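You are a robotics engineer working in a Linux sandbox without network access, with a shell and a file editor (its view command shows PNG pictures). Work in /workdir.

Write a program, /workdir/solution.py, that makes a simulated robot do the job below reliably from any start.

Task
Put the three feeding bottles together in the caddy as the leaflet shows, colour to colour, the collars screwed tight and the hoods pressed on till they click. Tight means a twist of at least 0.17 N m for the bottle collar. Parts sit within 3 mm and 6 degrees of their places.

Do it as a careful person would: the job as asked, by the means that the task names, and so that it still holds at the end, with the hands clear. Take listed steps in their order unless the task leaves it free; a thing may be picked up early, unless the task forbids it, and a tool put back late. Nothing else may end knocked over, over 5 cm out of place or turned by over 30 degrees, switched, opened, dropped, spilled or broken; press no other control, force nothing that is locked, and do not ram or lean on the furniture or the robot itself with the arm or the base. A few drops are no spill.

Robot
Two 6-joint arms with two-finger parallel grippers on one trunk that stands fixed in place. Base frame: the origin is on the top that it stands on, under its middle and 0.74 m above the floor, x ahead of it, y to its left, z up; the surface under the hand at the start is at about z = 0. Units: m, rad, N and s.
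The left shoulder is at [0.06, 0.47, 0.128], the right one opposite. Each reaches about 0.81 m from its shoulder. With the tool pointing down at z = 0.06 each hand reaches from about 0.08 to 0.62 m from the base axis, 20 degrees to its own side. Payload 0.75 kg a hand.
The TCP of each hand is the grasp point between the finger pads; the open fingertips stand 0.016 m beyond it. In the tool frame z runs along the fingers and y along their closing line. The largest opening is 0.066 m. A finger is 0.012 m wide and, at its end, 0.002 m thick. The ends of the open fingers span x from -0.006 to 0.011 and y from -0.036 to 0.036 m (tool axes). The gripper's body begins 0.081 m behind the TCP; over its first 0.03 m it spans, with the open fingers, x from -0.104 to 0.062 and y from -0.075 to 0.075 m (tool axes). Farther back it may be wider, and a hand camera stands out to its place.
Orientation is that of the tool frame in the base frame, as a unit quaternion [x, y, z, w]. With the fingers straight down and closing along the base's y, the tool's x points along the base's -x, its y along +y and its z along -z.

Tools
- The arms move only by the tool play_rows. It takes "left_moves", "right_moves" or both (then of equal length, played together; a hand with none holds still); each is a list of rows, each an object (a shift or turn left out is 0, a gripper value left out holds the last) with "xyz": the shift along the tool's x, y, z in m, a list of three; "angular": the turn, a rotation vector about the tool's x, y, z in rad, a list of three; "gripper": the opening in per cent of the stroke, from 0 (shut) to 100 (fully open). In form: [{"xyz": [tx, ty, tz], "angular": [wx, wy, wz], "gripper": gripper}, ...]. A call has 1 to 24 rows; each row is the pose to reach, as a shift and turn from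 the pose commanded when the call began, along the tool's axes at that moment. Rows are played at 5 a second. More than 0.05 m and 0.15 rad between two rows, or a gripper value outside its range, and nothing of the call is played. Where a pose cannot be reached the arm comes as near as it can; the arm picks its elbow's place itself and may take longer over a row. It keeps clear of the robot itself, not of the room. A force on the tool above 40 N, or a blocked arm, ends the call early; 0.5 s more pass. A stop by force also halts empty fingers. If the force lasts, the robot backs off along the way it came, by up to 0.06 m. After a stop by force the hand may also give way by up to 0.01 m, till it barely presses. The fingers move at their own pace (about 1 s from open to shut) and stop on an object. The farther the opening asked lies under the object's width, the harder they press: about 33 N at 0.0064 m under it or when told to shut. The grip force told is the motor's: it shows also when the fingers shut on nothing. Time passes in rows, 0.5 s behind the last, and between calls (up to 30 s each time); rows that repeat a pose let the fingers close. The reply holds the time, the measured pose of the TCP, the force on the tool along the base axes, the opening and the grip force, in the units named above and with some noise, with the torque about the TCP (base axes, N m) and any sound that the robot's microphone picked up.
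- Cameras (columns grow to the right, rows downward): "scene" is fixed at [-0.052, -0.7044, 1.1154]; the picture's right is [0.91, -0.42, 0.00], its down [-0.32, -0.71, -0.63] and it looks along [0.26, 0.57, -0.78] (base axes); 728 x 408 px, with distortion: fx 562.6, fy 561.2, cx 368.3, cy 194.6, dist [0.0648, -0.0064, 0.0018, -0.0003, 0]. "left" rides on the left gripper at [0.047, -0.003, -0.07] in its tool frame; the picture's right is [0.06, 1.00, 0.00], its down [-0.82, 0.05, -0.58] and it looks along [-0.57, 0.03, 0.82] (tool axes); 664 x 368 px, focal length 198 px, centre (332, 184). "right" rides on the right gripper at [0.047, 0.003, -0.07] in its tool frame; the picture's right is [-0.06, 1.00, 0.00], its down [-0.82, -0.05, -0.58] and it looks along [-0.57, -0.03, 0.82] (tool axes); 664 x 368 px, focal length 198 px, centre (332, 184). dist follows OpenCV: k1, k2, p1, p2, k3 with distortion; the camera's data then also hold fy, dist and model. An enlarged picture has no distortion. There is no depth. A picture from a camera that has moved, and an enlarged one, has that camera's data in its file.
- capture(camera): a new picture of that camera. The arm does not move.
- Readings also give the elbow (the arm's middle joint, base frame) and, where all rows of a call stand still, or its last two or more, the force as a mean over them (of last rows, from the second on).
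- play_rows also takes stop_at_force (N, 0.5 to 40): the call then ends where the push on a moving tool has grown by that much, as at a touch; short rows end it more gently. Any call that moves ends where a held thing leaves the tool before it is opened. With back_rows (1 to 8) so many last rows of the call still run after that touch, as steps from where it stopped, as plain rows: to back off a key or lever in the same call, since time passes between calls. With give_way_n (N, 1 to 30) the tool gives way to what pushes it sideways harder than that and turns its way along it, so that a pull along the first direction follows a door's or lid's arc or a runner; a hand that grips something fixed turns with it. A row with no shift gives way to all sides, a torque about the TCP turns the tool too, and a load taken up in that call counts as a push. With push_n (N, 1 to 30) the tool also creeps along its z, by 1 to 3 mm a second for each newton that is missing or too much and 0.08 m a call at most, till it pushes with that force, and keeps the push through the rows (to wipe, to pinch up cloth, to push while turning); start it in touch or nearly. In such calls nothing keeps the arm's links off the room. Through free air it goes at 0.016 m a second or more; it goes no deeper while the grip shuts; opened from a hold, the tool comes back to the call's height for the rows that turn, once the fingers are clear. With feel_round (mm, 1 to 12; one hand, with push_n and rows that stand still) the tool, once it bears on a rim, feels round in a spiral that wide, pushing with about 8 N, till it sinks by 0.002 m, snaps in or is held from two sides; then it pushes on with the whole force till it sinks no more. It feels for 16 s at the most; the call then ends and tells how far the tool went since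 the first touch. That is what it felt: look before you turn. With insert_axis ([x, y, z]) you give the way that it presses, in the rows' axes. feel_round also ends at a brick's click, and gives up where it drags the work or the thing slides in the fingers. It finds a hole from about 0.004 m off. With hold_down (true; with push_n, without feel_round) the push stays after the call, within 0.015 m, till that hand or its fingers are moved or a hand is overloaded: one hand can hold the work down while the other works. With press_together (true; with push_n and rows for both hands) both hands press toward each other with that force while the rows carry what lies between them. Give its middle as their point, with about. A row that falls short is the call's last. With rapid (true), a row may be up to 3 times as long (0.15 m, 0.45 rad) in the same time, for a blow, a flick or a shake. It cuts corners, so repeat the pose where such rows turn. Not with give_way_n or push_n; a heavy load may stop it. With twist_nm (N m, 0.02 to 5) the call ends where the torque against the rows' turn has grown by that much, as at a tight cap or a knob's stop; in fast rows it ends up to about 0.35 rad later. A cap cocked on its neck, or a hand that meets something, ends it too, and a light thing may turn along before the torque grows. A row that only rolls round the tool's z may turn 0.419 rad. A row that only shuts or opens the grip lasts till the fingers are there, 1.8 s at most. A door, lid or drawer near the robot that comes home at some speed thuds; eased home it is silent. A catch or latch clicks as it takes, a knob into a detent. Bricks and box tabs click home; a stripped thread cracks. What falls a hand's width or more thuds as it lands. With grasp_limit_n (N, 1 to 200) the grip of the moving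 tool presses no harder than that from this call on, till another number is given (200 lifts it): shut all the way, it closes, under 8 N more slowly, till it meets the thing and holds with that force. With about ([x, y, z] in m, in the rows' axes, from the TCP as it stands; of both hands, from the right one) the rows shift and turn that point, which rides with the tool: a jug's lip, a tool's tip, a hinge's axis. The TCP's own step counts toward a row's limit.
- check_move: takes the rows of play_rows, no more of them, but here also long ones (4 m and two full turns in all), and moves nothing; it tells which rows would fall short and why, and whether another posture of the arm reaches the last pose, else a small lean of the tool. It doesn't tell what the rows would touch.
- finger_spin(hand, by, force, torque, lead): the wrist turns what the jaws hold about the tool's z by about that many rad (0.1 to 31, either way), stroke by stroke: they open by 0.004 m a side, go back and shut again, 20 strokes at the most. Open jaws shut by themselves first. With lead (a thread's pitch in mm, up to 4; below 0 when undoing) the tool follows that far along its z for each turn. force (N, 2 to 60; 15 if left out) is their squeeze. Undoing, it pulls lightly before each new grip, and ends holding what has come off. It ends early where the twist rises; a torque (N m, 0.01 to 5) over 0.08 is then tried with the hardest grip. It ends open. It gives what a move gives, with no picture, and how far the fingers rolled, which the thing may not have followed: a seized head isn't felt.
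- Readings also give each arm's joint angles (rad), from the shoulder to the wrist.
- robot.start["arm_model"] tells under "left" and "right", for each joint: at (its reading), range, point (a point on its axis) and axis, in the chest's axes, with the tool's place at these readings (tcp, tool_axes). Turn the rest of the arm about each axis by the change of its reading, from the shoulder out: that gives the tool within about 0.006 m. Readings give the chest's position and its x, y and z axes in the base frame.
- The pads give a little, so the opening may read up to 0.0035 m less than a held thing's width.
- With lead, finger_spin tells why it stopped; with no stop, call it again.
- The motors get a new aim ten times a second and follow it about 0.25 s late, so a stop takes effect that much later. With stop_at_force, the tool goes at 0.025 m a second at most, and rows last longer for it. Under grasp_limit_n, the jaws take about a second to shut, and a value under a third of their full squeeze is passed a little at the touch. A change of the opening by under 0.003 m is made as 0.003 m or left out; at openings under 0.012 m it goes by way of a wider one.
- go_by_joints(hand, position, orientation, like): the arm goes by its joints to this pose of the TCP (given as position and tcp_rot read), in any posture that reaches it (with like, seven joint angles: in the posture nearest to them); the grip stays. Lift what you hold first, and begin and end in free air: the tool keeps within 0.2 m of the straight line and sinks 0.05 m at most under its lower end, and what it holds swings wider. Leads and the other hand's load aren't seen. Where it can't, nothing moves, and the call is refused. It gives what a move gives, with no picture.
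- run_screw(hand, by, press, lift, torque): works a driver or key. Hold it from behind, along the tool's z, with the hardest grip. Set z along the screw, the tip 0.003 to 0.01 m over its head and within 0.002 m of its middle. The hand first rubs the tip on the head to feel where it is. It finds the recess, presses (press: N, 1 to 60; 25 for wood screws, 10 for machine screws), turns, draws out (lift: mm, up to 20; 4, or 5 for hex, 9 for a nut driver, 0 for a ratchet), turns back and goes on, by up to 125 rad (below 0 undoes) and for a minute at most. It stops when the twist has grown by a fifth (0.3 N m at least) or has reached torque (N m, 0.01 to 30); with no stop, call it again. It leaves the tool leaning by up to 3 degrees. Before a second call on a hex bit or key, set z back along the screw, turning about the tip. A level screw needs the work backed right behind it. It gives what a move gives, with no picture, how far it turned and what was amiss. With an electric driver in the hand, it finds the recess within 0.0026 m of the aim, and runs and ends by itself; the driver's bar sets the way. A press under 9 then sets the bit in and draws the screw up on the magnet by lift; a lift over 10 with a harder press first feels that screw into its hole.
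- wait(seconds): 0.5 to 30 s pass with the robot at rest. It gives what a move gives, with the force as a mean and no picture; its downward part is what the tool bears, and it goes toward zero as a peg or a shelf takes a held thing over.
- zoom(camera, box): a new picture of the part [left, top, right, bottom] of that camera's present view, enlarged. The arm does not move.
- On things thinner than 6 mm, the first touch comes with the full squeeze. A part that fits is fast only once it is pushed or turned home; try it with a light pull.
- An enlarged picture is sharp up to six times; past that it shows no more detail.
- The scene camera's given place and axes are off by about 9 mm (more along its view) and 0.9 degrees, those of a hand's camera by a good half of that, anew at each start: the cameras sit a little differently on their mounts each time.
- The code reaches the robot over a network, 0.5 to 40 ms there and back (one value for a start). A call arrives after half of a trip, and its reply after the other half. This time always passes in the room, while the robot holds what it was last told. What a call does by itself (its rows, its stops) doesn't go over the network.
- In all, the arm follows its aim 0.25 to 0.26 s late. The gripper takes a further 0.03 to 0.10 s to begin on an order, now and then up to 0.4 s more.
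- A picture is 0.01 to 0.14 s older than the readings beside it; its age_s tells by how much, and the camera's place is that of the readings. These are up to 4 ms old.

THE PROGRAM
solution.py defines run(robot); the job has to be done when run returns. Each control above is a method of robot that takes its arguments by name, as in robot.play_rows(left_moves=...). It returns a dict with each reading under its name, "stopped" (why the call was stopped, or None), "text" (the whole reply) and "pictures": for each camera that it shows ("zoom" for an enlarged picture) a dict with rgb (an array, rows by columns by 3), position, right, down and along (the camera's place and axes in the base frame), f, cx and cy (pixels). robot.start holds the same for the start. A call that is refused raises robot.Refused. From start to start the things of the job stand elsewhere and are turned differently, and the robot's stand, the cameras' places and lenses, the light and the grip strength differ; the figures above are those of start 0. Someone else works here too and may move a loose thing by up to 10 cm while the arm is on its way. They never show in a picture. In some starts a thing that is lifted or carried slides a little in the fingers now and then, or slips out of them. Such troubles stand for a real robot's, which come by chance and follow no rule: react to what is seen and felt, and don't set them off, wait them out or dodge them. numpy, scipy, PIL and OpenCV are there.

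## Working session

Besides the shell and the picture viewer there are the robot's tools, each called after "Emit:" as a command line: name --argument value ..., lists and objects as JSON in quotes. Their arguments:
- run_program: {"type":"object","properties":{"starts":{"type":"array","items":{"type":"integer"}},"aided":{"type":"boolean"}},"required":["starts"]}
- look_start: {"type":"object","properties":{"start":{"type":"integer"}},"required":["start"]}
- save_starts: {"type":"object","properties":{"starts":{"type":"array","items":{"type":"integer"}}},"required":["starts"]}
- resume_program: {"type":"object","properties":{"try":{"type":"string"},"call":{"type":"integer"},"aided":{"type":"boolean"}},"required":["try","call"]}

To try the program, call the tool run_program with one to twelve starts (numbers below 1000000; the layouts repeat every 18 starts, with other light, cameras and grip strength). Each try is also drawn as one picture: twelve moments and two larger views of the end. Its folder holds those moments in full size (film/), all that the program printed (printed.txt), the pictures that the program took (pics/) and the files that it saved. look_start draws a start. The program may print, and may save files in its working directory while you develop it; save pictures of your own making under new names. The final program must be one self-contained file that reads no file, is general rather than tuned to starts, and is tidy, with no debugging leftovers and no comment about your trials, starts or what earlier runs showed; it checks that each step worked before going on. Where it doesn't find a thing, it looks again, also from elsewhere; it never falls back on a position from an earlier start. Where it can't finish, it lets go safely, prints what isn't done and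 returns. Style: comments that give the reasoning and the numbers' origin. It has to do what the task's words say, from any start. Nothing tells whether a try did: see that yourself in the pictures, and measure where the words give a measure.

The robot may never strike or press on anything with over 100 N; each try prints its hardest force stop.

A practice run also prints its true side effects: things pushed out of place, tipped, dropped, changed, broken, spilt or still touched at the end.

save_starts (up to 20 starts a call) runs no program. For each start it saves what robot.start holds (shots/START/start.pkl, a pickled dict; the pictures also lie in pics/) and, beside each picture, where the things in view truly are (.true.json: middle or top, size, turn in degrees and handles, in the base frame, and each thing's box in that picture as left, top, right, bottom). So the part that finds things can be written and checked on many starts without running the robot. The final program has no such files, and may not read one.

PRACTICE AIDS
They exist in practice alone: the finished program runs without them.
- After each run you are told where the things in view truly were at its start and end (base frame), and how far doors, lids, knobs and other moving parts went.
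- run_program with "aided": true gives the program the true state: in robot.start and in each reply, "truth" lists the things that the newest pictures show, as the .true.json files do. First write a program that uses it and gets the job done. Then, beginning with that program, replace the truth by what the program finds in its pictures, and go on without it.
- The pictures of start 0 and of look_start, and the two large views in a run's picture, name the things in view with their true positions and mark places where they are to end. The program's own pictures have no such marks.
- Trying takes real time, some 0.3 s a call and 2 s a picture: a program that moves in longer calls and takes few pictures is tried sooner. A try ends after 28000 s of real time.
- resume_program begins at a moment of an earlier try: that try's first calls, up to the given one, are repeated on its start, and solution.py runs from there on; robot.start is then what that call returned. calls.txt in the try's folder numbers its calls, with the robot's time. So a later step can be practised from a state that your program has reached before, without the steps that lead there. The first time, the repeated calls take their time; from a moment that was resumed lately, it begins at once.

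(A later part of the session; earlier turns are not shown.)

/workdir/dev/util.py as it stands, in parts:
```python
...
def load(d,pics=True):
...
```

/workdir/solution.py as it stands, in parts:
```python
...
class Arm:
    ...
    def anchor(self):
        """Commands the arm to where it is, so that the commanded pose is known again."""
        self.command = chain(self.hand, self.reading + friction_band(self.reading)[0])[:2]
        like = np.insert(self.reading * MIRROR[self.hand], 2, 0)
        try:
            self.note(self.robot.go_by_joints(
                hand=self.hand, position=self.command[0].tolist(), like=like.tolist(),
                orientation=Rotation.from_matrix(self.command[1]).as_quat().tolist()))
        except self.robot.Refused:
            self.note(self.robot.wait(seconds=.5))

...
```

View /workdir/view/s84.png

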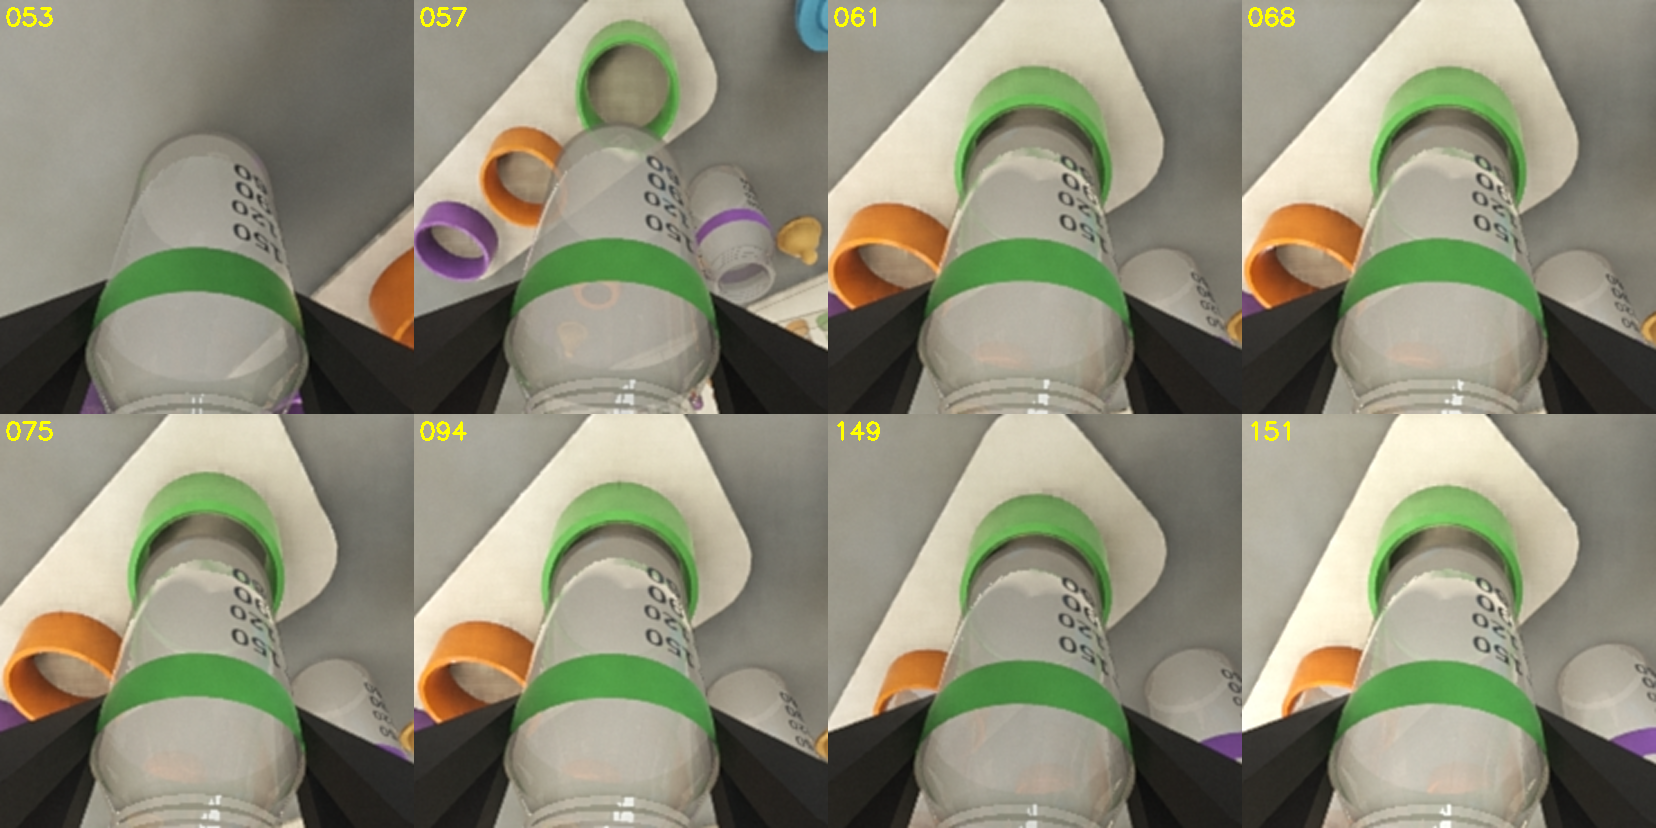

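Emit:
run_program --starts '[88,89,90,91,92,93,94,95,96,97,98,99]' --aided false

```text
start 88: the program ran to its end; ended at 758 s after 456 calls; force stops 0; side effects: none; picture: runs/027_start88/film.png
truly, at the start (base frame, m): bottle caddy middle [0.243, 0.094, 0.017], turned 142.0 degrees; vented feeding bottle middle [0.28, 0.394, 0.056], turned 147.0 degrees; bottle vent middle [0.481, 0.226, 0.016], turned -23.0 degrees; bottle teat middle [0.539, 0.107, 0.019], turned -103.0 degrees; vented feeding bottle middle [0.248, 0.305, 0.056], turned 2.0 degrees; bottle vent middle [0.571, 0.352, 0.016], turned 89.0 degrees; bottle teat middle [0.465, 0.103, 0.019], turned -29.0 degrees; vented feeding bottle middle [0.37, 0.287, 0.056], turned -122.0 degrees; bottle vent middle [0.473, 0.396, 0.016], turned -123.0 degrees; bottle teat middle [0.308, -0.162, 0.019], turned -170.0 degrees; bottle collar middle [0.435, -0.346, 0.013], turned 77.0 degrees; bottle hood middle [0.228, -0.251, 0.025], turned -153.0 degrees; bottle collar middle [0.441, 0.0, 0.013], turned -102.0 degrees; bottle hood middle [0.557, 0.012, 0.025], turned 178.0 degrees; bottle collar middle [0.598, -0.179, 0.013], turned 51.0 degrees; bottle hood middle [0.542, -0.423, 0.025], turned -4.0 degrees
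truly, at the end (base frame, m): bottle caddy middle [0.243, 0.096, 0.017], turned 142.0 degrees; vented feeding bottle middle [0.317, 0.037, 0.061], turned 66.0 degrees; bottle vent middle [0.317, 0.037, 0.113], turned -91.0 degrees; bottle teat middle [0.17, 0.155, 0.143], turned -179.0 degrees; vented feeding bottle middle [0.243, 0.096, 0.061], turned -52.0 degrees; bottle vent middle [0.243, 0.096, 0.113], turned 7.0 degrees; bottle teat middle [0.243, 0.096, 0.143], turned -79.0 degrees; vented feeding bottle middle [0.169, 0.155, 0.061], turned 156.0 degrees; bottle vent middle [0.17, 0.155, 0.113], turned 134.0 degrees; bottle teat middle [0.317, 0.037, 0.143], turned 159.0 degrees; bottle collar middle [0.317, 0.037, 0.118], turned -98.0 degrees; bottle hood middle [0.317, 0.037, 0.145], turned -143.0 degrees; bottle collar middle [0.243, 0.096, 0.118], turned 21.0 degrees; bottle hood middle [0.243, 0.096, 0.145], turned 99.0 degrees; bottle collar middle [0.169, 0.155, 0.118], turned -120.0 degrees; bottle hood middle [0.169, 0.155, 0.145], turned 71.0 degrees

start 89: the program ran to its end; ended at 842 s after 506 calls; force stops 0; side effects: none; picture: runs/027_start89/film.png
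truly, at the start (base frame, m): bottle caddy middle [0.319, 0.044, 0.017], turned -89.0 degrees; vented feeding bottle middle [0.254, 0.399, 0.056], turned -29.0 degrees; bottle vent middle [0.466, 0.314, 0.016], turned 106.0 degrees; bottle teat middle [0.417, -0.044, 0.019], turned 161.0 degrees; vented feeding bottle middle [0.295, 0.28, 0.056], turned -90.0 degrees; bottle vent middle [0.22, 0.208, 0.016], turned 125.0 degrees; bottle teat middle [0.468, 0.105, 0.019], turned 4.0 degrees; vented feeding bottle middle [0.545, 0.184, 0.056], turned 74.0 degrees; bottle vent middle [0.425, 0.186, 0.016], turned -9.0 degrees; bottle teat middle [0.179, 0.052, 0.019], turned -143.0 degrees; bottle collar middle [0.376, -0.173, 0.013], turned -71.0 degrees; bottle hood middle [0.548, -0.125, 0.025], turned 22.0 degrees; bottle collar middle [0.214, -0.186, 0.013], turned 88.0 degrees; bottle hood middle [0.596, -0.284, 0.025], turned -90.0 degrees; bottle collar middle [0.427, 0.034, 0.013], turned -16.0 degrees; bottle hood middle [0.541, 0.028, 0.025], turned 56.0 degrees
truly, at the end (base frame, m): bottle caddy middle [0.318, 0.044, 0.017], turned -89.0 degrees; vented feeding bottle middle [0.315, 0.139, 0.061], turned -99.0 degrees; bottle vent middle [0.315, 0.14, 0.113], turned 35.0 degrees; bottle teat middle [0.321, -0.051, 0.143], turned 49.0 degrees; vented feeding bottle middle [0.318, 0.044, 0.061], turned -148.0 degrees; bottle vent middle [0.318, 0.043, 0.113], turned 89.0 degrees; bottle teat middle [0.315, 0.14, 0.143], turned -45.0 degrees; vented feeding bottle middle [0.321, -0.051, 0.061], turned 64.0 degrees; bottle vent middle [0.321, -0.05, 0.113], turned -45.0 degrees; bottle teat middle [0.318, 0.043, 0.143], turned -167.0 degrees; bottle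 collar middle [0.315, 0.139, 0.118], turned 151.0 degrees; bottle hood middle [0.315, 0.139, 0.145], turned 107.0 degrees; bottle collar middle [0.318, 0.044, 0.118], turned -140.0 degrees; bottle hood middle [0.318, 0.044, 0.145], turned -46.0 degrees; bottle collar middle [0.321, -0.051, 0.118], turned -140.0 degrees; bottle hood middle [0.321, -0.051, 0.145], turned 82.0 degrees

start 90: the program ran to its end; ended at 868 s after 520 calls; force stops 0; side effects: none; picture: runs/027_start90/film.png
truly, at the start (base frame, m): bottle caddy middle [0.355, 0.124, 0.017], turned -91.0 degrees; vented feeding bottle middle [0.299, 0.473, 0.056], turned 53.0 degrees; bottle vent middle [0.303, 0.569, 0.016], turned -146.0 degrees; bottle teat middle [0.259, 0.317, 0.019], turned 61.0 degrees; vented feeding bottle middle [0.132, 0.209, 0.056], turned -174.0 degrees; bottle vent middle [0.533, 0.414, 0.016], turned 44.0 degrees; bottle teat middle [0.45, 0.142, 0.019], turned 94.0 degrees; vented feeding bottle middle [0.233, 0.213, 0.056], turned 45.0 degrees; bottle vent middle [0.475, 0.33, 0.016], turned 27.0 degrees; bottle teat middle [0.441, -0.225, 0.019], turned -172.0 degrees; bottle collar middle [0.23, 0.004, 0.013], turned 131.0 degrees; bottle hood middle [0.529, 0.072, 0.025], turned -20.0 degrees; bottle collar middle [0.535, -0.15, 0.013], turned 141.0 degrees; bottle hood middle [0.341, -0.204, 0.025], turned 63.0 degrees; bottle collar middle [0.511, -0.242, 0.013], turned 114.0 degrees; bottle hood middle [0.356, -0.328, 0.025], turned -66.0 degrees
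truly, at the end (base frame, m): bottle caddy middle [0.355, 0.124, 0.017], turned -91.0 degrees; vented feeding bottle middle [0.356, 0.22, 0.061], turned -24.0 degrees; bottle vent middle [0.356, 0.22, 0.113], turned 115.0 degrees; bottle teat middle [0.356, 0.22, 0.143], turned 25.0 degrees; vented feeding bottle middle [0.354, 0.124, 0.061], turned 152.0 degrees; bottle vent middle [0.354, 0.124, 0.113], turned -95.0 degrees; bottle teat middle [0.354, 0.124, 0.143], turned 70.0 degrees; vented feeding bottle middle [0.353, 0.03, 0.061], turned 29.0 degrees; bottle vent middle [0.353, 0.03, 0.113], turned -48.0 degrees; bottle teat middle [0.353, 0.03, 0.143], turned 178.0 degrees; bottle collar middle [0.356, 0.22, 0.118], turned -55.0 degrees; bottle hood middle [0.356, 0.22, 0.145], turned -20.0 degrees; bottle collar middle [0.354, 0.124, 0.118], turned -51.0 degrees; bottle hood middle [0.354, 0.124, 0.145], turned 131.0 degrees; bottle collar middle [0.353, 0.03, 0.118], turned -73.0 degrees; bottle hood middle [0.353, 0.03, 0.145], turned -19.0 degrees
trying again: the purple hood is not where it stood

start 91: the program ran to its end; ended at 923 s after 519 calls; force stops 0; side effects: none; picture: runs/027_start91/film.png
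truly, at the start (base frame, m): bottle caddy middle [0.321, 0.029, 0.017], turned -98.0 degrees; vented feeding bottle middle [0.557, 0.274, 0.056], turned 179.0 degrees; bottle vent middle [0.454, 0.395, 0.016], turned 130.0 degrees; bottle teat middle [0.45, 0.043, 0.019], turned 149.0 degrees; vented feeding bottle middle [0.201, 0.272, 0.056], turned -23.0 degrees; bottle vent middle [0.128, 0.343, 0.016], turned 91.0 degrees; bottle teat middle [0.225, -0.216, 0.019], turned -6.0 degrees; vented feeding bottle middle [0.146, 0.061, 0.056], turned 89.0 degrees; bottle vent middle [0.401, 0.221, 0.016], turned -44.0 degrees; bottle teat middle [0.213, -0.141, 0.019], turned 18.0 degrees; bottle collar middle [0.129, -0.246, 0.013], turned 33.0 degrees; bottle hood middle [0.366, -0.172, 0.025], turned 62.0 degrees; bottle collar middle [0.471, -0.091, 0.013], turned -153.0 degrees; bottle hood middle [0.48, -0.373, 0.025], turned -2.0 degrees; bottle collar middle [0.454, -0.262, 0.013], turned 93.0 degrees; bottle hood middle [0.311, -0.328, 0.025], turned 121.0 degrees
truly, at the end (base frame, m): bottle caddy middle [0.321, 0.029, 0.017], turned -98.0 degrees; vented feeding bottle middle [0.333, 0.123, 0.061], turned 116.0 degrees; bottle vent middle [0.333, 0.123, 0.113], turned 62.0 degrees; bottle teat middle [0.321, 0.029, 0.143], turned 107.0 degrees; vented feeding bottle middle [0.321, 0.029, 0.061], turned -71.0 degrees; bottle vent middle [0.321, 0.029, 0.113], turned 49.0 degrees; vented feeding bottle middle [0.308, -0.066, 0.061], turned 26.0 degrees; bottle vent middle [0.308, -0.067, 0.113], turned -115.0 degrees; bottle teat middle [0.308, -0.067, 0.143], turned -19.0 degrees; bottle collar middle [0.333, 0.123, 0.118], turned -133.0 degrees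; bottle hood middle [0.333, 0.123, 0.145], turned 138.0 degrees; bottle collar middle [0.321, 0.029, 0.118], turned -5.0 degrees; bottle hood middle [0.321, 0.029, 0.145], turned 48.0 degrees; bottle collar middle [0.308, -0.066, 0.118], turned -96.0 degrees; bottle hood middle [0.308, -0.066, 0.145], turned 150.0 degrees
trying again: the teat is not where it stood

start 92: the program ran to its end; ended at 777 s after 478 calls; force stops 0; side effects: none; picture: runs/027_start92/film.png
truly, at the start (base frame, m): bottle caddy middle [0.244, -0.027, 0.017], turned -82.0 degrees; vented feeding bottle middle [0.44, 0.489, 0.056], turned 92.0 degrees; bottle vent middle [0.202, 0.315, 0.016], turned 62.0 degrees; bottle teat middle [0.442, -0.138, 0.019], turned 178.0 degrees; vented feeding bottle middle [0.447, 0.142, 0.056], turned -101.0 degrees; bottle vent middle [0.359, 0.26, 0.016], turned -118.0 degrees; bottle teat middle [0.512, 0.241, 0.019], turned 16.0 degrees; vented feeding bottle middle [0.377, 0.363, 0.056], turned 126.0 degrees; bottle vent middle [0.226, 0.431, 0.016], turned -121.0 degrees; bottle teat middle [0.223, 0.208, 0.019], turned 156.0 degrees; bottle collar middle [0.447, -0.038, 0.013], turned 117.0 degrees; bottle hood middle [0.306, 0.186, 0.025], turned 171.0 degrees; bottle collar middle [0.316, -0.263, 0.013], turned -127.0 degrees; bottle hood middle [0.471, -0.297, 0.025], turned 136.0 degrees; bottle collar middle [0.508, 0.06, 0.013], turned -171.0 degrees; bottle hood middle [0.542, -0.134, 0.025], turned 96.0 degrees
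truly, at the end (base frame, m): bottle caddy middle [0.244, -0.026, 0.017], turned -82.0 degrees; vented feeding bottle middle [0.23, 0.068, 0.061], turned -14.0 degrees; bottle vent middle [0.244, -0.028, 0.113], turned 0.0 degrees; bottle teat middle [0.257, -0.122, 0.143], turned 161.0 degrees; vented feeding bottle middle [0.244, -0.027, 0.061], turned -171.0 degrees; bottle vent middle [0.257, -0.122, 0.113], turned 170.0 degrees; bottle teat middle [0.23, 0.068, 0.143], turned -57.0 degrees; vented feeding bottle middle [0.257, -0.121, 0.061], turned 37.0 degrees; bottle vent middle [0.23, 0.068, 0.113], turned -176.0 degrees; bottle teat middle [0.244, -0.028, 0.143], turned 105.0 degrees; bottle collar middle [0.23, 0.068, 0.118], turned -84.0 degrees; bottle hood middle [0.23, 0.068, 0.145], turned 152.0 degrees; bottle collar middle [0.244, -0.027, 0.118], turned 42.0 degrees; bottle hood middle [0.244, -0.027, 0.145], turned -179.0 degrees; bottle collar middle [0.257, -0.121, 0.118], turned -18.0 degrees; bottle hood middle [0.257, -0.121, 0.145], turned 121.0 degrees
trying again: the fingers did not get the vent

start 93: the program ran to its end; ended at 819 s after 508 calls; force stops 0; side effects: none; picture: runs/027_start93/film.png
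truly, at the start (base frame, m): bottle caddy middle [0.335, 0.119, 0.017], turned -92.0 degrees; vented feeding bottle middle [0.462, 0.265, 0.056], turned -21.0 degrees; bottle vent middle [0.317, 0.334, 0.016], turned 54.0 degrees; bottle teat middle [0.522, 0.378, 0.019], turned 7.0 degrees; vented feeding bottle middle [0.343, 0.5, 0.056], turned -119.0 degrees; bottle vent middle [0.268, 0.614, 0.016], turned 112.0 degrees; bottle teat middle [0.209, 0.146, 0.019], turned -78.0 degrees; vented feeding bottle middle [0.48, 0.124, 0.056], turned 163.0 degrees; bottle vent middle [0.165, 0.243, 0.016], turned 80.0 degrees; bottle teat middle [0.432, -0.125, 0.019], turned 67.0 degrees; bottle collar middle [0.226, -0.109, 0.013], turned 19.0 degrees; bottle hood middle [0.475, -0.008, 0.025], turned 31.0 degrees; bottle collar middle [0.575, -0.266, 0.013], turned 73.0 degrees; bottle hood middle [0.254, -0.319, 0.025], turned -97.0 degrees; bottle collar middle [0.281, -0.213, 0.013], turned -134.0 degrees; bottle hood middle [0.529, -0.129, 0.025], turned 4.0 degrees
truly, at the end (base frame, m): bottle caddy middle [0.333, 0.121, 0.017], turned -92.0 degrees; vented feeding bottle middle [0.336, 0.215, 0.061], turned -78.0 degrees; bottle vent middle [0.333, 0.122, 0.113], turned -12.0 degrees; bottle teat middle [0.335, 0.215, 0.143], turned -65.0 degrees; vented feeding bottle middle [0.333, 0.122, 0.061], turned 178.0 degrees; bottle vent middle [0.335, 0.215, 0.113], turned -4.0 degrees; bottle teat middle [0.333, 0.122, 0.143], turned -107.0 degrees; vented feeding bottle middle [0.329, 0.026, 0.061], turned 110.0 degrees; bottle vent middle [0.329, 0.025, 0.113], turned 53.0 degrees; bottle teat middle [0.329, 0.025, 0.143], turned 54.0 degrees; bottle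 collar middle [0.336, 0.215, 0.118], turned -168.0 degrees; bottle hood middle [0.336, 0.215, 0.145], turned 37.0 degrees; bottle collar middle [0.333, 0.122, 0.118], turned -47.0 degrees; bottle hood middle [0.333, 0.122, 0.145], turned -26.0 degrees; bottle collar middle [0.329, 0.026, 0.118], turned 26.0 degrees; bottle hood middle [0.329, 0.026, 0.145], turned 29.0 degrees

start 94: the program ran to its end; ended at 826 s after 494 calls; force stops 0; side effects: none; picture: runs/027_start94/film.png
truly, at the start (base frame, m): bottle caddy middle [0.301, 0.153, 0.017], turned -92.0 degrees; vented feeding bottle middle [0.428, 0.073, 0.056], turned 63.0 degrees; bottle vent middle [0.328, 0.377, 0.016], turned 156.0 degrees; bottle teat middle [0.413, -0.009, 0.019], turned 139.0 degrees; vented feeding bottle middle [0.139, 0.337, 0.056], turned -2.0 degrees; bottle vent middle [0.494, 0.451, 0.016], turned 7.0 degrees; bottle teat middle [0.186, -0.032, 0.019], turned 174.0 degrees; vented feeding bottle middle [0.298, 0.542, 0.056], turned -41.0 degrees; bottle vent middle [0.435, 0.298, 0.016], turned 143.0 degrees; bottle teat middle [0.184, 0.129, 0.019], turned 55.0 degrees; bottle collar middle [0.338, -0.12, 0.013], turned -158.0 degrees; bottle hood middle [0.099, 0.05, 0.025], turned -35.0 degrees; bottle collar middle [0.558, -0.112, 0.013], turned -169.0 degrees; bottle hood middle [0.484, -0.285, 0.025], turned 106.0 degrees; bottle collar middle [0.389, -0.241, 0.013], turned 91.0 degrees; bottle hood middle [0.207, -0.267, 0.025], turned 154.0 degrees
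truly, at the end (base frame, m): bottle caddy middle [0.3, 0.155, 0.017], turned -92.0 degrees; vented feeding bottle middle [0.304, 0.25, 0.061], turned 39.0 degrees; bottle vent middle [0.299, 0.156, 0.113], turned 97.0 degrees; bottle teat middle [0.299, 0.156, 0.143], turned 125.0 degrees; vented feeding bottle middle [0.299, 0.155, 0.061], turned -19.0 degrees; vented feeding bottle middle [0.295, 0.06, 0.061], turned -166.0 degrees; bottle vent middle [0.295, 0.06, 0.113], turned 173.0 degrees; bottle teat middle [0.303, 0.25, 0.143], turned 59.0 degrees; bottle collar middle [0.304, 0.25, 0.118], turned 12.0 degrees; bottle hood middle [0.304, 0.25, 0.145], turned 17.0 degrees; bottle collar middle [0.299, 0.155, 0.118], turned 92.0 degrees; bottle hood middle [0.299, 0.155, 0.145], turned -169.0 degrees; bottle collar middle [0.295, 0.06, 0.118], turned -106.0 degrees; bottle hood middle [0.295, 0.06, 0.145], turned 166.0 degrees
trying again: the vent is not where it stood

start 95: the program ran to its end; ended at 757 s after 471 calls; force stops 0; side effects: none; picture: runs/027_start95/film.png
truly, at the start (base frame, m): bottle caddy middle [0.215, -0.027, 0.017], turned 172.0 degrees; vented feeding bottle middle [0.511, 0.327, 0.056], turned 169.0 degrees; bottle vent middle [0.493, 0.194, 0.016], turned -171.0 degrees; bottle teat middle [0.388, 0.226, 0.019], turned -27.0 degrees; vented feeding bottle middle [0.335, 0.49, 0.056], turned -151.0 degrees; bottle vent middle [0.155, 0.267, 0.016], turned 125.0 degrees; bottle teat middle [0.259, 0.142, 0.019], turned -73.0 degrees; vented feeding bottle middle [0.157, 0.093, 0.056], turned -134.0 degrees; bottle vent middle [0.427, 0.397, 0.016], turned -30.0 degrees; bottle teat middle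 [0.543, 0.014, 0.019], turned 132.0 degrees; bottle collar middle [0.214, -0.203, 0.013], turned -148.0 degrees; bottle hood middle [0.306, -0.186, 0.025], turned 10.0 degrees; bottle collar middle [0.429, -0.325, 0.013], turned -94.0 degrees; bottle hood middle [0.674, -0.264, 0.025], turned -176.0 degrees; bottle collar middle [0.431, -0.1, 0.013], turned -129.0 degrees; bottle hood middle [0.46, 0.043, 0.025], turned -42.0 degrees
truly, at the end (base frame, m): bottle caddy middle [0.215, -0.027, 0.017], turned 172.0 degrees; vented feeding bottle middle [0.309, -0.039, 0.061], turned 84.0 degrees; bottle vent middle [0.308, -0.04, 0.113], turned 123.0 degrees; bottle teat middle [0.122, -0.013, 0.143], turned -159.0 degrees; vented feeding bottle middle [0.216, -0.028, 0.061], turned 94.0 degrees; bottle vent middle [0.216, -0.028, 0.113], turned 82.0 degrees; bottle teat middle [0.215, -0.028, 0.143], turned -119.0 degrees; vented feeding bottle middle [0.122, -0.014, 0.061], turned -113.0 degrees; bottle vent middle [0.122, -0.014, 0.113], turned 170.0 degrees; bottle teat middle [0.309, -0.04, 0.143], turned 93.0 degrees; bottle collar middle [0.309, -0.039, 0.118], turned -6.0 degrees; bottle hood middle [0.309, -0.039, 0.145], turned 22.0 degrees; bottle collar middle [0.216, -0.028, 0.118], turned 99.0 degrees; bottle hood middle [0.216, -0.028, 0.145], turned -123.0 degrees; bottle collar middle [0.122, -0.014, 0.118], turned 77.0 degrees; bottle hood middle [0.122, -0.014, 0.145], turned -123.0 degrees

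start 96: the program ran to its end; ended at 749 s after 463 calls; force stops 0; side effects: none; picture: runs/027_start96/film.png
truly, at the start (base frame, m): bottle caddy middle [0.329, -0.007, 0.017], turned 90.0 degrees; vented feeding bottle middle [0.213, 0.12, 0.056], turned 110.0 degrees; bottle vent middle [0.303, 0.185, 0.016], turned -88.0 degrees; bottle teat middle [0.472, 0.207, 0.019], turned 171.0 degrees; vented feeding bottle middle [0.124, 0.085, 0.056], turned 37.0 degrees; bottle vent middle [0.296, 0.372, 0.016], turned 59.0 degrees; bottle teat middle [0.436, -0.024, 0.019], turned -39.0 degrees; vented feeding bottle middle [0.439, 0.1, 0.056], turned -35.0 degrees; bottle vent middle [0.418, 0.49, 0.016], turned -83.0 degrees; bottle teat middle [0.519, -0.092, 0.019], turned -67.0 degrees; bottle hood middle [0.462, -0.248, 0.025], turned -4.0 degrees; bottle collar middle [0.175, -0.122, 0.013], turned 66.0 degrees; bottle hood middle [0.469, -0.479, 0.025], turned -137.0 degrees; bottle collar middle [0.466, -0.366, 0.013], turned 120.0 degrees; bottle hood middle [0.583, -0.206, 0.025], turned -166.0 degrees; bottle leaflet middle [0.672, 0.092, 0.133], turned -88.0 degrees
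truly, at the end (base frame, m): bottle caddy middle [0.329, -0.007, 0.017], turned 90.0 degrees; vented feeding bottle middle [0.329, -0.102, 0.061], turned 51.0 degrees; bottle vent middle [0.329, -0.102, 0.113], turned -139.0 degrees; bottle teat middle [0.329, 0.089, 0.143], turned 104.0 degrees; vented feeding bottle middle [0.328, -0.007, 0.061], turned 23.0 degrees; bottle vent middle [0.328, -0.007, 0.113], turned -39.0 degrees; bottle teat middle [0.328, -0.007, 0.143], turned -117.0 degrees; vented feeding bottle middle [0.328, 0.088, 0.061], turned -91.0 degrees; bottle vent middle [0.329, 0.089, 0.113], turned 175.0 degrees; bottle teat middle [0.329, -0.102, 0.143], turned -89.0 degrees; bottle collar middle [0.329, -0.102, 0.118], turned -87.0 degrees; bottle hood middle [0.329, -0.102, 0.145], turned 21.0 degrees; bottle collar middle [0.328, -0.007, 0.118], turned -160.0 degrees; bottle hood middle [0.328, -0.007, 0.145], turned -82.0 degrees; bottle collar middle [0.328, 0.088, 0.118], turned -67.0 degrees; bottle hood middle [0.328, 0.088, 0.145], turned -142.0 degrees
trying again: the vent is not where it stood

start 97: the program ran to its end; ended at 929 s after 498 calls; force stops 0; side effects: none; picture: runs/027_start97/film.png
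truly, at the start (base frame, m): bottle caddy middle [0.32, 0.105, 0.017], turned -94.0 degrees; vented feeding bottle middle [0.158, 0.039, 0.056], turned 134.0 degrees; bottle vent middle [0.421, 0.493, 0.016], turned -105.0 degrees; bottle teat middle [0.426, -0.107, 0.019], turned 113.0 degrees; vented feeding bottle middle [0.231, 0.347, 0.056], turned -71.0 degrees; bottle vent middle [0.349, 0.318, 0.016], turned -17.0 degrees; bottle teat middle [0.518, 0.174, 0.019], turned -31.0 degrees; vented feeding bottle middle [0.329, 0.548, 0.056], turned -18.0 degrees; bottle vent middle [0.466, 0.27, 0.016], turned 108.0 degrees; bottle teat middle [0.451, 0.134, 0.019], turned 124.0 degrees; bottle collar middle [0.313, -0.141, 0.013], turned -73.0 degrees; bottle hood middle [0.427, 0.054, 0.025], turned 15.0 degrees; bottle collar middle [0.226, -0.282, 0.013], turned 89.0 degrees; bottle hood middle [0.54, -0.193, 0.025], turned 11.0 degrees; bottle collar middle [0.555, -0.289, 0.013], turned -112.0 degrees; bottle hood middle [0.427, -0.264, 0.025], turned -82.0 degrees
truly, at the end (base frame, m): bottle caddy middle [0.319, 0.106, 0.017], turned -94.0 degrees; vented feeding bottle middle [0.324, 0.2, 0.061], turned 129.0 degrees; bottle vent middle [0.324, 0.2, 0.113], turned 171.0 degrees; vented feeding bottle middle [0.318, 0.106, 0.061], turned -75.0 degrees; bottle vent middle [0.318, 0.107, 0.113], turned -75.0 degrees; bottle teat middle [0.324, 0.2, 0.143], turned -75.0 degrees; vented feeding bottle middle [0.312, 0.01, 0.061], turned -134.0 degrees; bottle vent middle [0.312, 0.01, 0.113], turned 36.0 degrees; bottle teat middle [0.317, 0.107, 0.143], turned 75.0 degrees; bottle collar middle [0.324, 0.2, 0.118], turned 82.0 degrees; bottle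 hood middle [0.324, 0.2, 0.145], turned 18.0 degrees; bottle collar middle [0.318, 0.106, 0.118], turned -107.0 degrees; bottle hood middle [0.318, 0.106, 0.145], turned 102.0 degrees; bottle collar middle [0.312, 0.01, 0.118], turned 74.0 degrees; bottle hood middle [0.312, 0.01, 0.145], turned -49.0 degrees

start 98: the program ran to its end; ended at 841 s after 506 calls; force stops 0; side effects: none; picture: runs/027_start98/film.png
truly, at the start (base frame, m): bottle caddy middle [0.312, 0.107, 0.017], turned -92.0 degrees; vented feeding bottle middle [0.457, 0.296, 0.056], turned 67.0 degrees; bottle vent middle [0.448, 0.185, 0.016], turned 4.0 degrees; bottle teat middle [0.368, 0.355, 0.019], turned 61.0 degrees; vented feeding bottle middle [0.249, 0.345, 0.056], turned -159.0 degrees; bottle vent middle [0.214, 0.441, 0.016], turned -114.0 degrees; bottle teat middle [0.449, -0.004, 0.019], turned -133.0 degrees; vented feeding bottle middle [0.186, 0.058, 0.056], turned 175.0 degrees; bottle vent middle [0.322, 0.478, 0.016], turned 47.0 degrees; bottle teat middle [0.2, -0.157, 0.019], turned 58.0 degrees; bottle collar middle [0.541, -0.156, 0.013], turned 10.0 degrees; bottle hood middle [0.411, -0.087, 0.025], turned -93.0 degrees; bottle collar middle [0.47, -0.261, 0.013], turned -108.0 degrees; bottle hood middle [0.162, -0.068, 0.025], turned -147.0 degrees; bottle collar middle [0.475, 0.105, 0.013], turned 7.0 degrees; bottle hood middle [0.353, -0.209, 0.025], turned -96.0 degrees
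truly, at the end (base frame, m): bottle caddy middle [0.311, 0.107, 0.017], turned -92.0 degrees; vented feeding bottle middle [0.313, 0.202, 0.061], turned 11.0 degrees; bottle vent middle [0.307, 0.011, 0.113], turned -54.0 degrees; bottle teat middle [0.312, 0.202, 0.143], turned -1.0 degrees; vented feeding bottle middle [0.31, 0.107, 0.061], turned 131.0 degrees; bottle vent middle [0.31, 0.107, 0.113], turned 164.0 degrees; bottle teat middle [0.309, 0.107, 0.143], turned -172.0 degrees; vented feeding bottle middle [0.308, 0.011, 0.061], turned 154.0 degrees; bottle vent middle [0.313, 0.202, 0.113], turned -36.0 degrees; bottle teat middle [0.308, 0.011, 0.143], turned 18.0 degrees; bottle collar middle [0.313, 0.202, 0.118], turned -157.0 degrees; bottle hood middle [0.313, 0.202, 0.145], turned -15.0 degrees; bottle collar middle [0.31, 0.107, 0.118], turned 63.0 degrees; bottle hood middle [0.31, 0.107, 0.145], turned -123.0 degrees; bottle collar middle [0.308, 0.011, 0.118], turned 133.0 degrees; bottle hood middle [0.308, 0.011, 0.145], turned -76.0 degrees

start 99: the program ran to its end; ended at 836 s after 494 calls; force stops 0; side effects: none; picture: runs/027_start99/film.png
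truly, at the start (base frame, m): bottle caddy middle [0.336, 0.164, 0.017], turned -103.0 degrees; vented feeding bottle middle [0.366, 0.398, 0.056], turned -85.0 degrees; bottle vent middle [0.435, 0.541, 0.016], turned 127.0 degrees; bottle teat middle [0.514, 0.182, 0.019], turned 74.0 degrees; vented feeding bottle middle [0.285, 0.45, 0.056], turned -96.0 degrees; bottle vent middle [0.437, 0.355, 0.016], turned 75.0 degrees; bottle teat middle [0.393, -0.063, 0.019], turned -101.0 degrees; vented feeding bottle middle [0.189, 0.211, 0.056], turned 86.0 degrees; bottle vent middle [0.352, 0.595, 0.016], turned 44.0 degrees; bottle teat middle [0.444, -0.175, 0.019], turned -160.0 degrees; bottle collar middle [0.323, -0.151, 0.013], turned -166.0 degrees; bottle hood middle [0.57, -0.149, 0.025], turned -6.0 degrees; bottle hood middle [0.252, -0.289, 0.025], turned 0.0 degrees; bottle collar middle [0.28, -0.049, 0.013], turned -150.0 degrees; bottle hood middle [0.181, 0.012, 0.025], turned -135.0 degrees; bottle leaflet middle [0.658, 0.146, 0.133], turned -91.0 degrees
truly, at the end (base frame, m): bottle caddy middle [0.335, 0.165, 0.017], turned -103.0 degrees; vented feeding bottle middle [0.356, 0.258, 0.061], turned -143.0 degrees; bottle vent middle [0.335, 0.166, 0.113], turned 39.0 degrees; bottle teat middle [0.355, 0.259, 0.143], turned 38.0 degrees; vented feeding bottle middle [0.334, 0.166, 0.061], turned -175.0 degrees; bottle vent middle [0.313, 0.073, 0.113], turned -10.0 degrees; bottle teat middle [0.334, 0.166, 0.143], turned -134.0 degrees; vented feeding bottle middle [0.313, 0.073, 0.061], turned 82.0 degrees; bottle vent middle [0.355, 0.258, 0.113], turned -51.0 degrees; bottle teat middle [0.313, 0.073, 0.143], turned -177.0 degrees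; bottle collar middle [0.356, 0.258, 0.118], turned 10.0 degrees; bottle hood middle [0.356, 0.258, 0.145], turned 74.0 degrees; bottle collar middle [0.334, 0.166, 0.118], turned -22.0 degrees; bottle hood middle [0.334, 0.166, 0.145], turned 60.0 degrees; bottle collar middle [0.313, 0.073, 0.118], turned -12.0 degrees; bottle hood middle [0.313, 0.073, 0.145], turned -117.0 degrees
```

```bash
cd /workdir && python - <<'E'
import cv2,glob,json,numpy as np
ims=[]
for d in ('026_start77','026_start83','027_start91','027_start94','027_start97','026_start84'):
    pick=None
    for x in sorted(glob.glob(f'runs/{d}/pics/*.png'))[16:]:
        j=json.load(open(x[:-3]+'json'))
        if abs(j['along'][2]+.82)<.03 and .27<j['position'][2]<.31 and abs(j['position'][1])<.3 and int(x.split('/')[-1][:3])>300: pick=x
    im=cv2.resize(cv2.imread(pick)[0:260,112:552],None,fx=1.2,fy=1.2); cv2.putText(im,d[-2:]+' '+pick.split('/')[-1][:3],(5,25),0,.8,(0,255,255),2); ims.append(im)
cv2.imwrite('view/teats.png',np.vstack([np.hstack(ims[i:i+3]) for i in(0,3)]))
ims=[]
for d in sorted(glob.glob('runs/027_start*')):
    im=cv2.imread(sorted(glob.glob(d+'/film/*.png'))[-1]); h,w=im.shape[:2]
    im=cv2.resize(im[int(.2*h):int(.75*h),int(.28*w):int(.72*w)],(380,268),interpolation=cv2.INTER_CUBIC)
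    im=np.clip(im*(125/np.median(im)),0,255).astype(np.uint8)
    cv2.putText(im,d[-2:],(5,25),0,.8,(0,255,255),2); ims.append(im)
cv2.imwrite('view/ends027.png',np.vstack([np.hstack(ims[i:i+4]) for i in(0,4,8)]))
E
cat runs/02[67]_start*/printed.txt | sort | uniq -c | sort -rn; md5sum solution.py final_v2.py runs/027_start99/solution.py
```

```text
      3 trying again: the green collar has slid in the fingers
      2 trying again: the vent is not where it stood
      2 trying again: the teat is not where it stood
      2 trying again: the fingers did not get the vent
      1 trying again: the vent has slid in the fingers
      1 trying again: the purple hood is not where it stood
      1 trying again: the purple bottle has slid in the fingers
      1 trying again: the green bottle does not go in
      1 trying again: the fingers did not get the orange collar
309124a73cb9e0b09c772a8caa2d06bc  solution.py
309124a73cb9e0b09c772a8caa2d06bc  final_v2.py
309124a73cb9e0b09c772a8caa2d06bc  runs/027_start99/solution.py
```

View /workdir/view/teats.png

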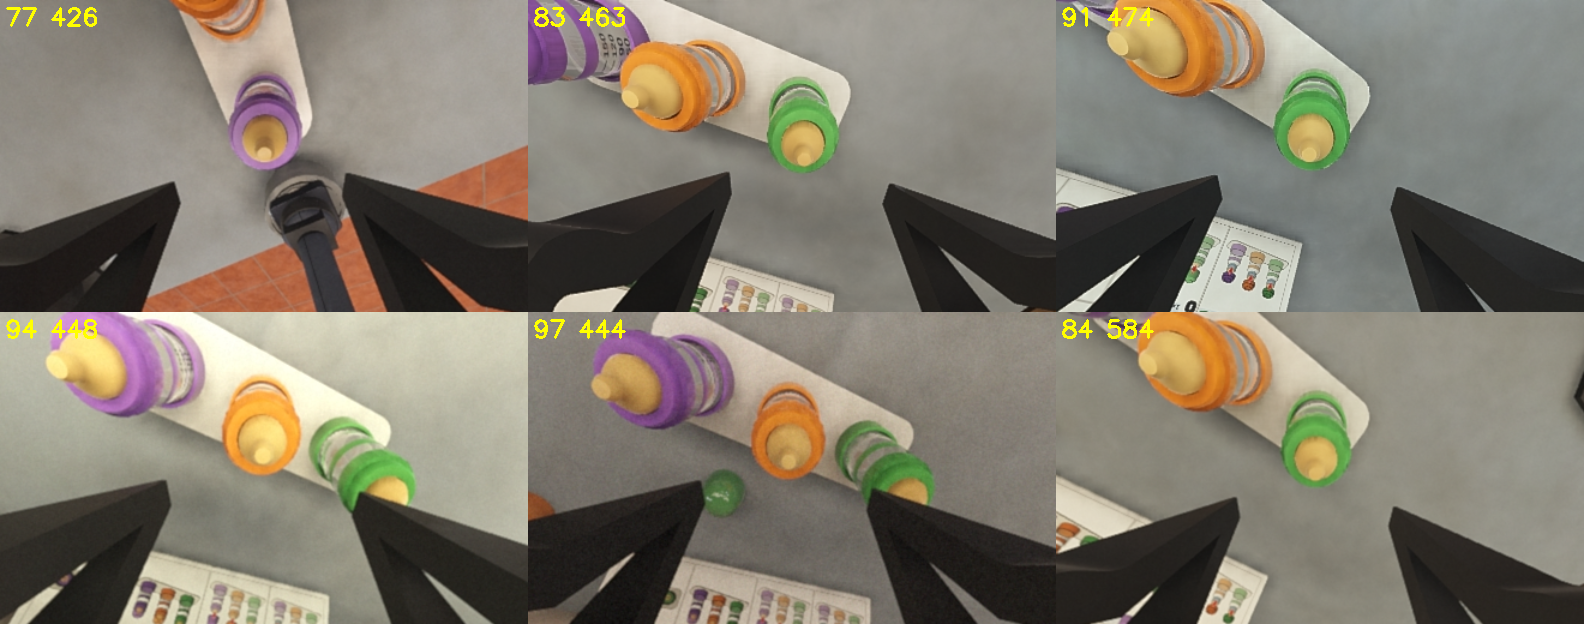

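View /workdir/view/ends027.png

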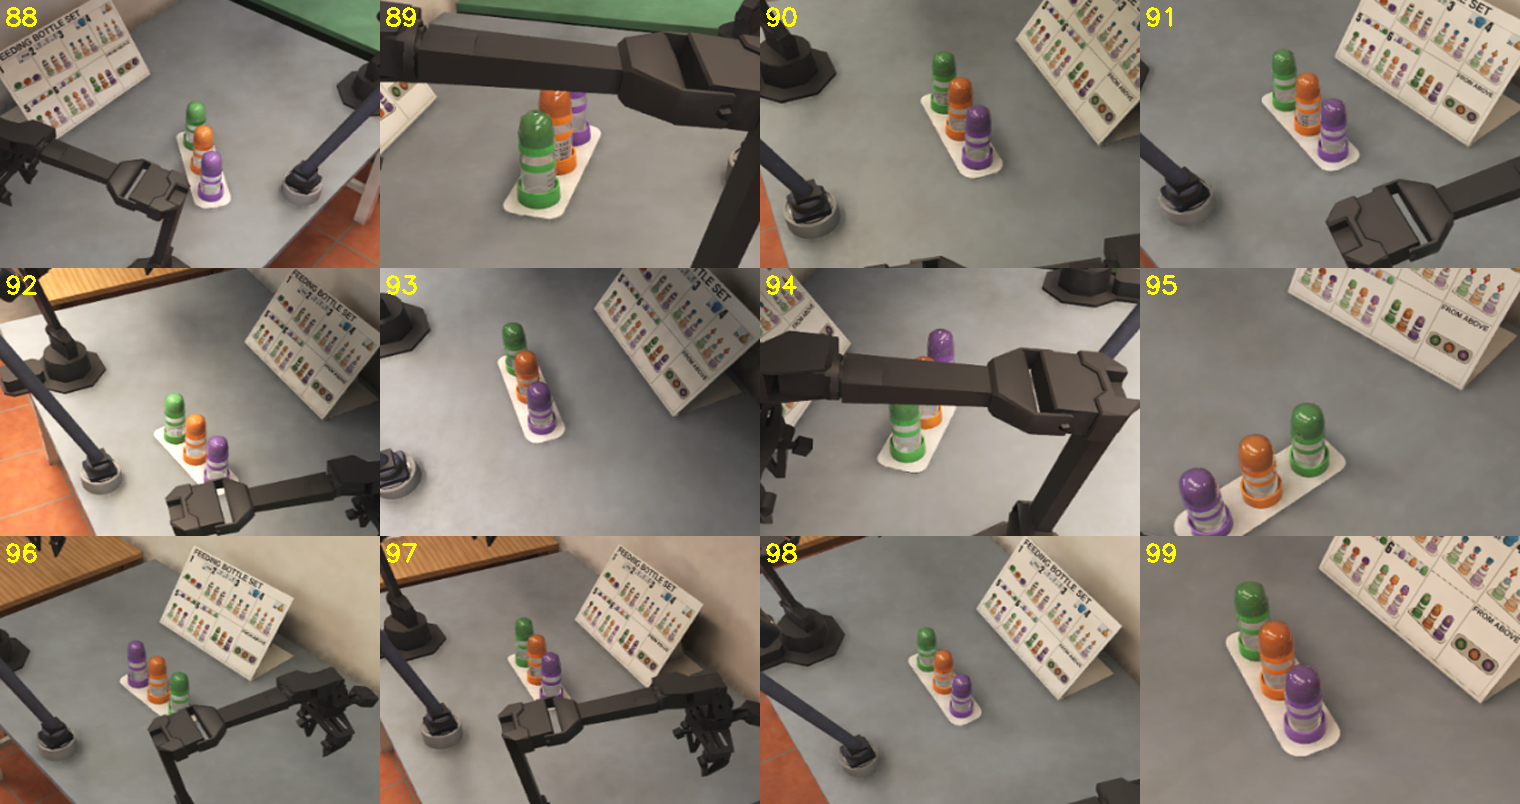

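```bash
cd /workdir && python - <<'E'
import cv2,glob,json,numpy as np
ims=[]
for d,xy in (('026_start77',(.311,-.038)),('026_start83',(.351,-.101))):
    pick=None
    for x in sorted(glob.glob(f'runs/{d}/pics/*.png'))[16:]:
        j=json.load(open(x[:-3]+'json'))
        if abs(j['along'][2]+.82)<.04 and .26<j['position'][2]<.32 and np.hypot(*(np.array(j['position'][:2])-xy))<.065 and int(x.split('/')[-1][:3])>300: pick=x
    im=cv2.imread(pick)[0:260,112:552].copy(); cv2.putText(im,d[-2:]+' '+pick.split('/')[-1][:3],(5,25),0,.8,(0,255,255),2); ims.append(im)
cv2.imwrite('view/teats2.png',np.hstack(ims))
E
grep -n "print(\|open(\|^import\|^from" solution.py
```

```text
13:from collections import Counter, namedtuple
14:from contextlib import suppress
15:from functools import partial
16:from itertools import product
18:import cv2
19:import numpy as np
20:from scipy.spatial.transform import Rotation
1705:                print('trying again:', mishap)
1718:                print('not done on the %s bottle: %s' % (colour, ', '.join(ORDER[done:])))
```

View /workdir/view/teats2.png

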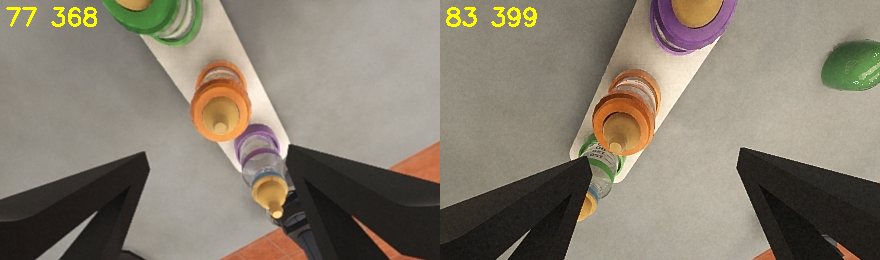

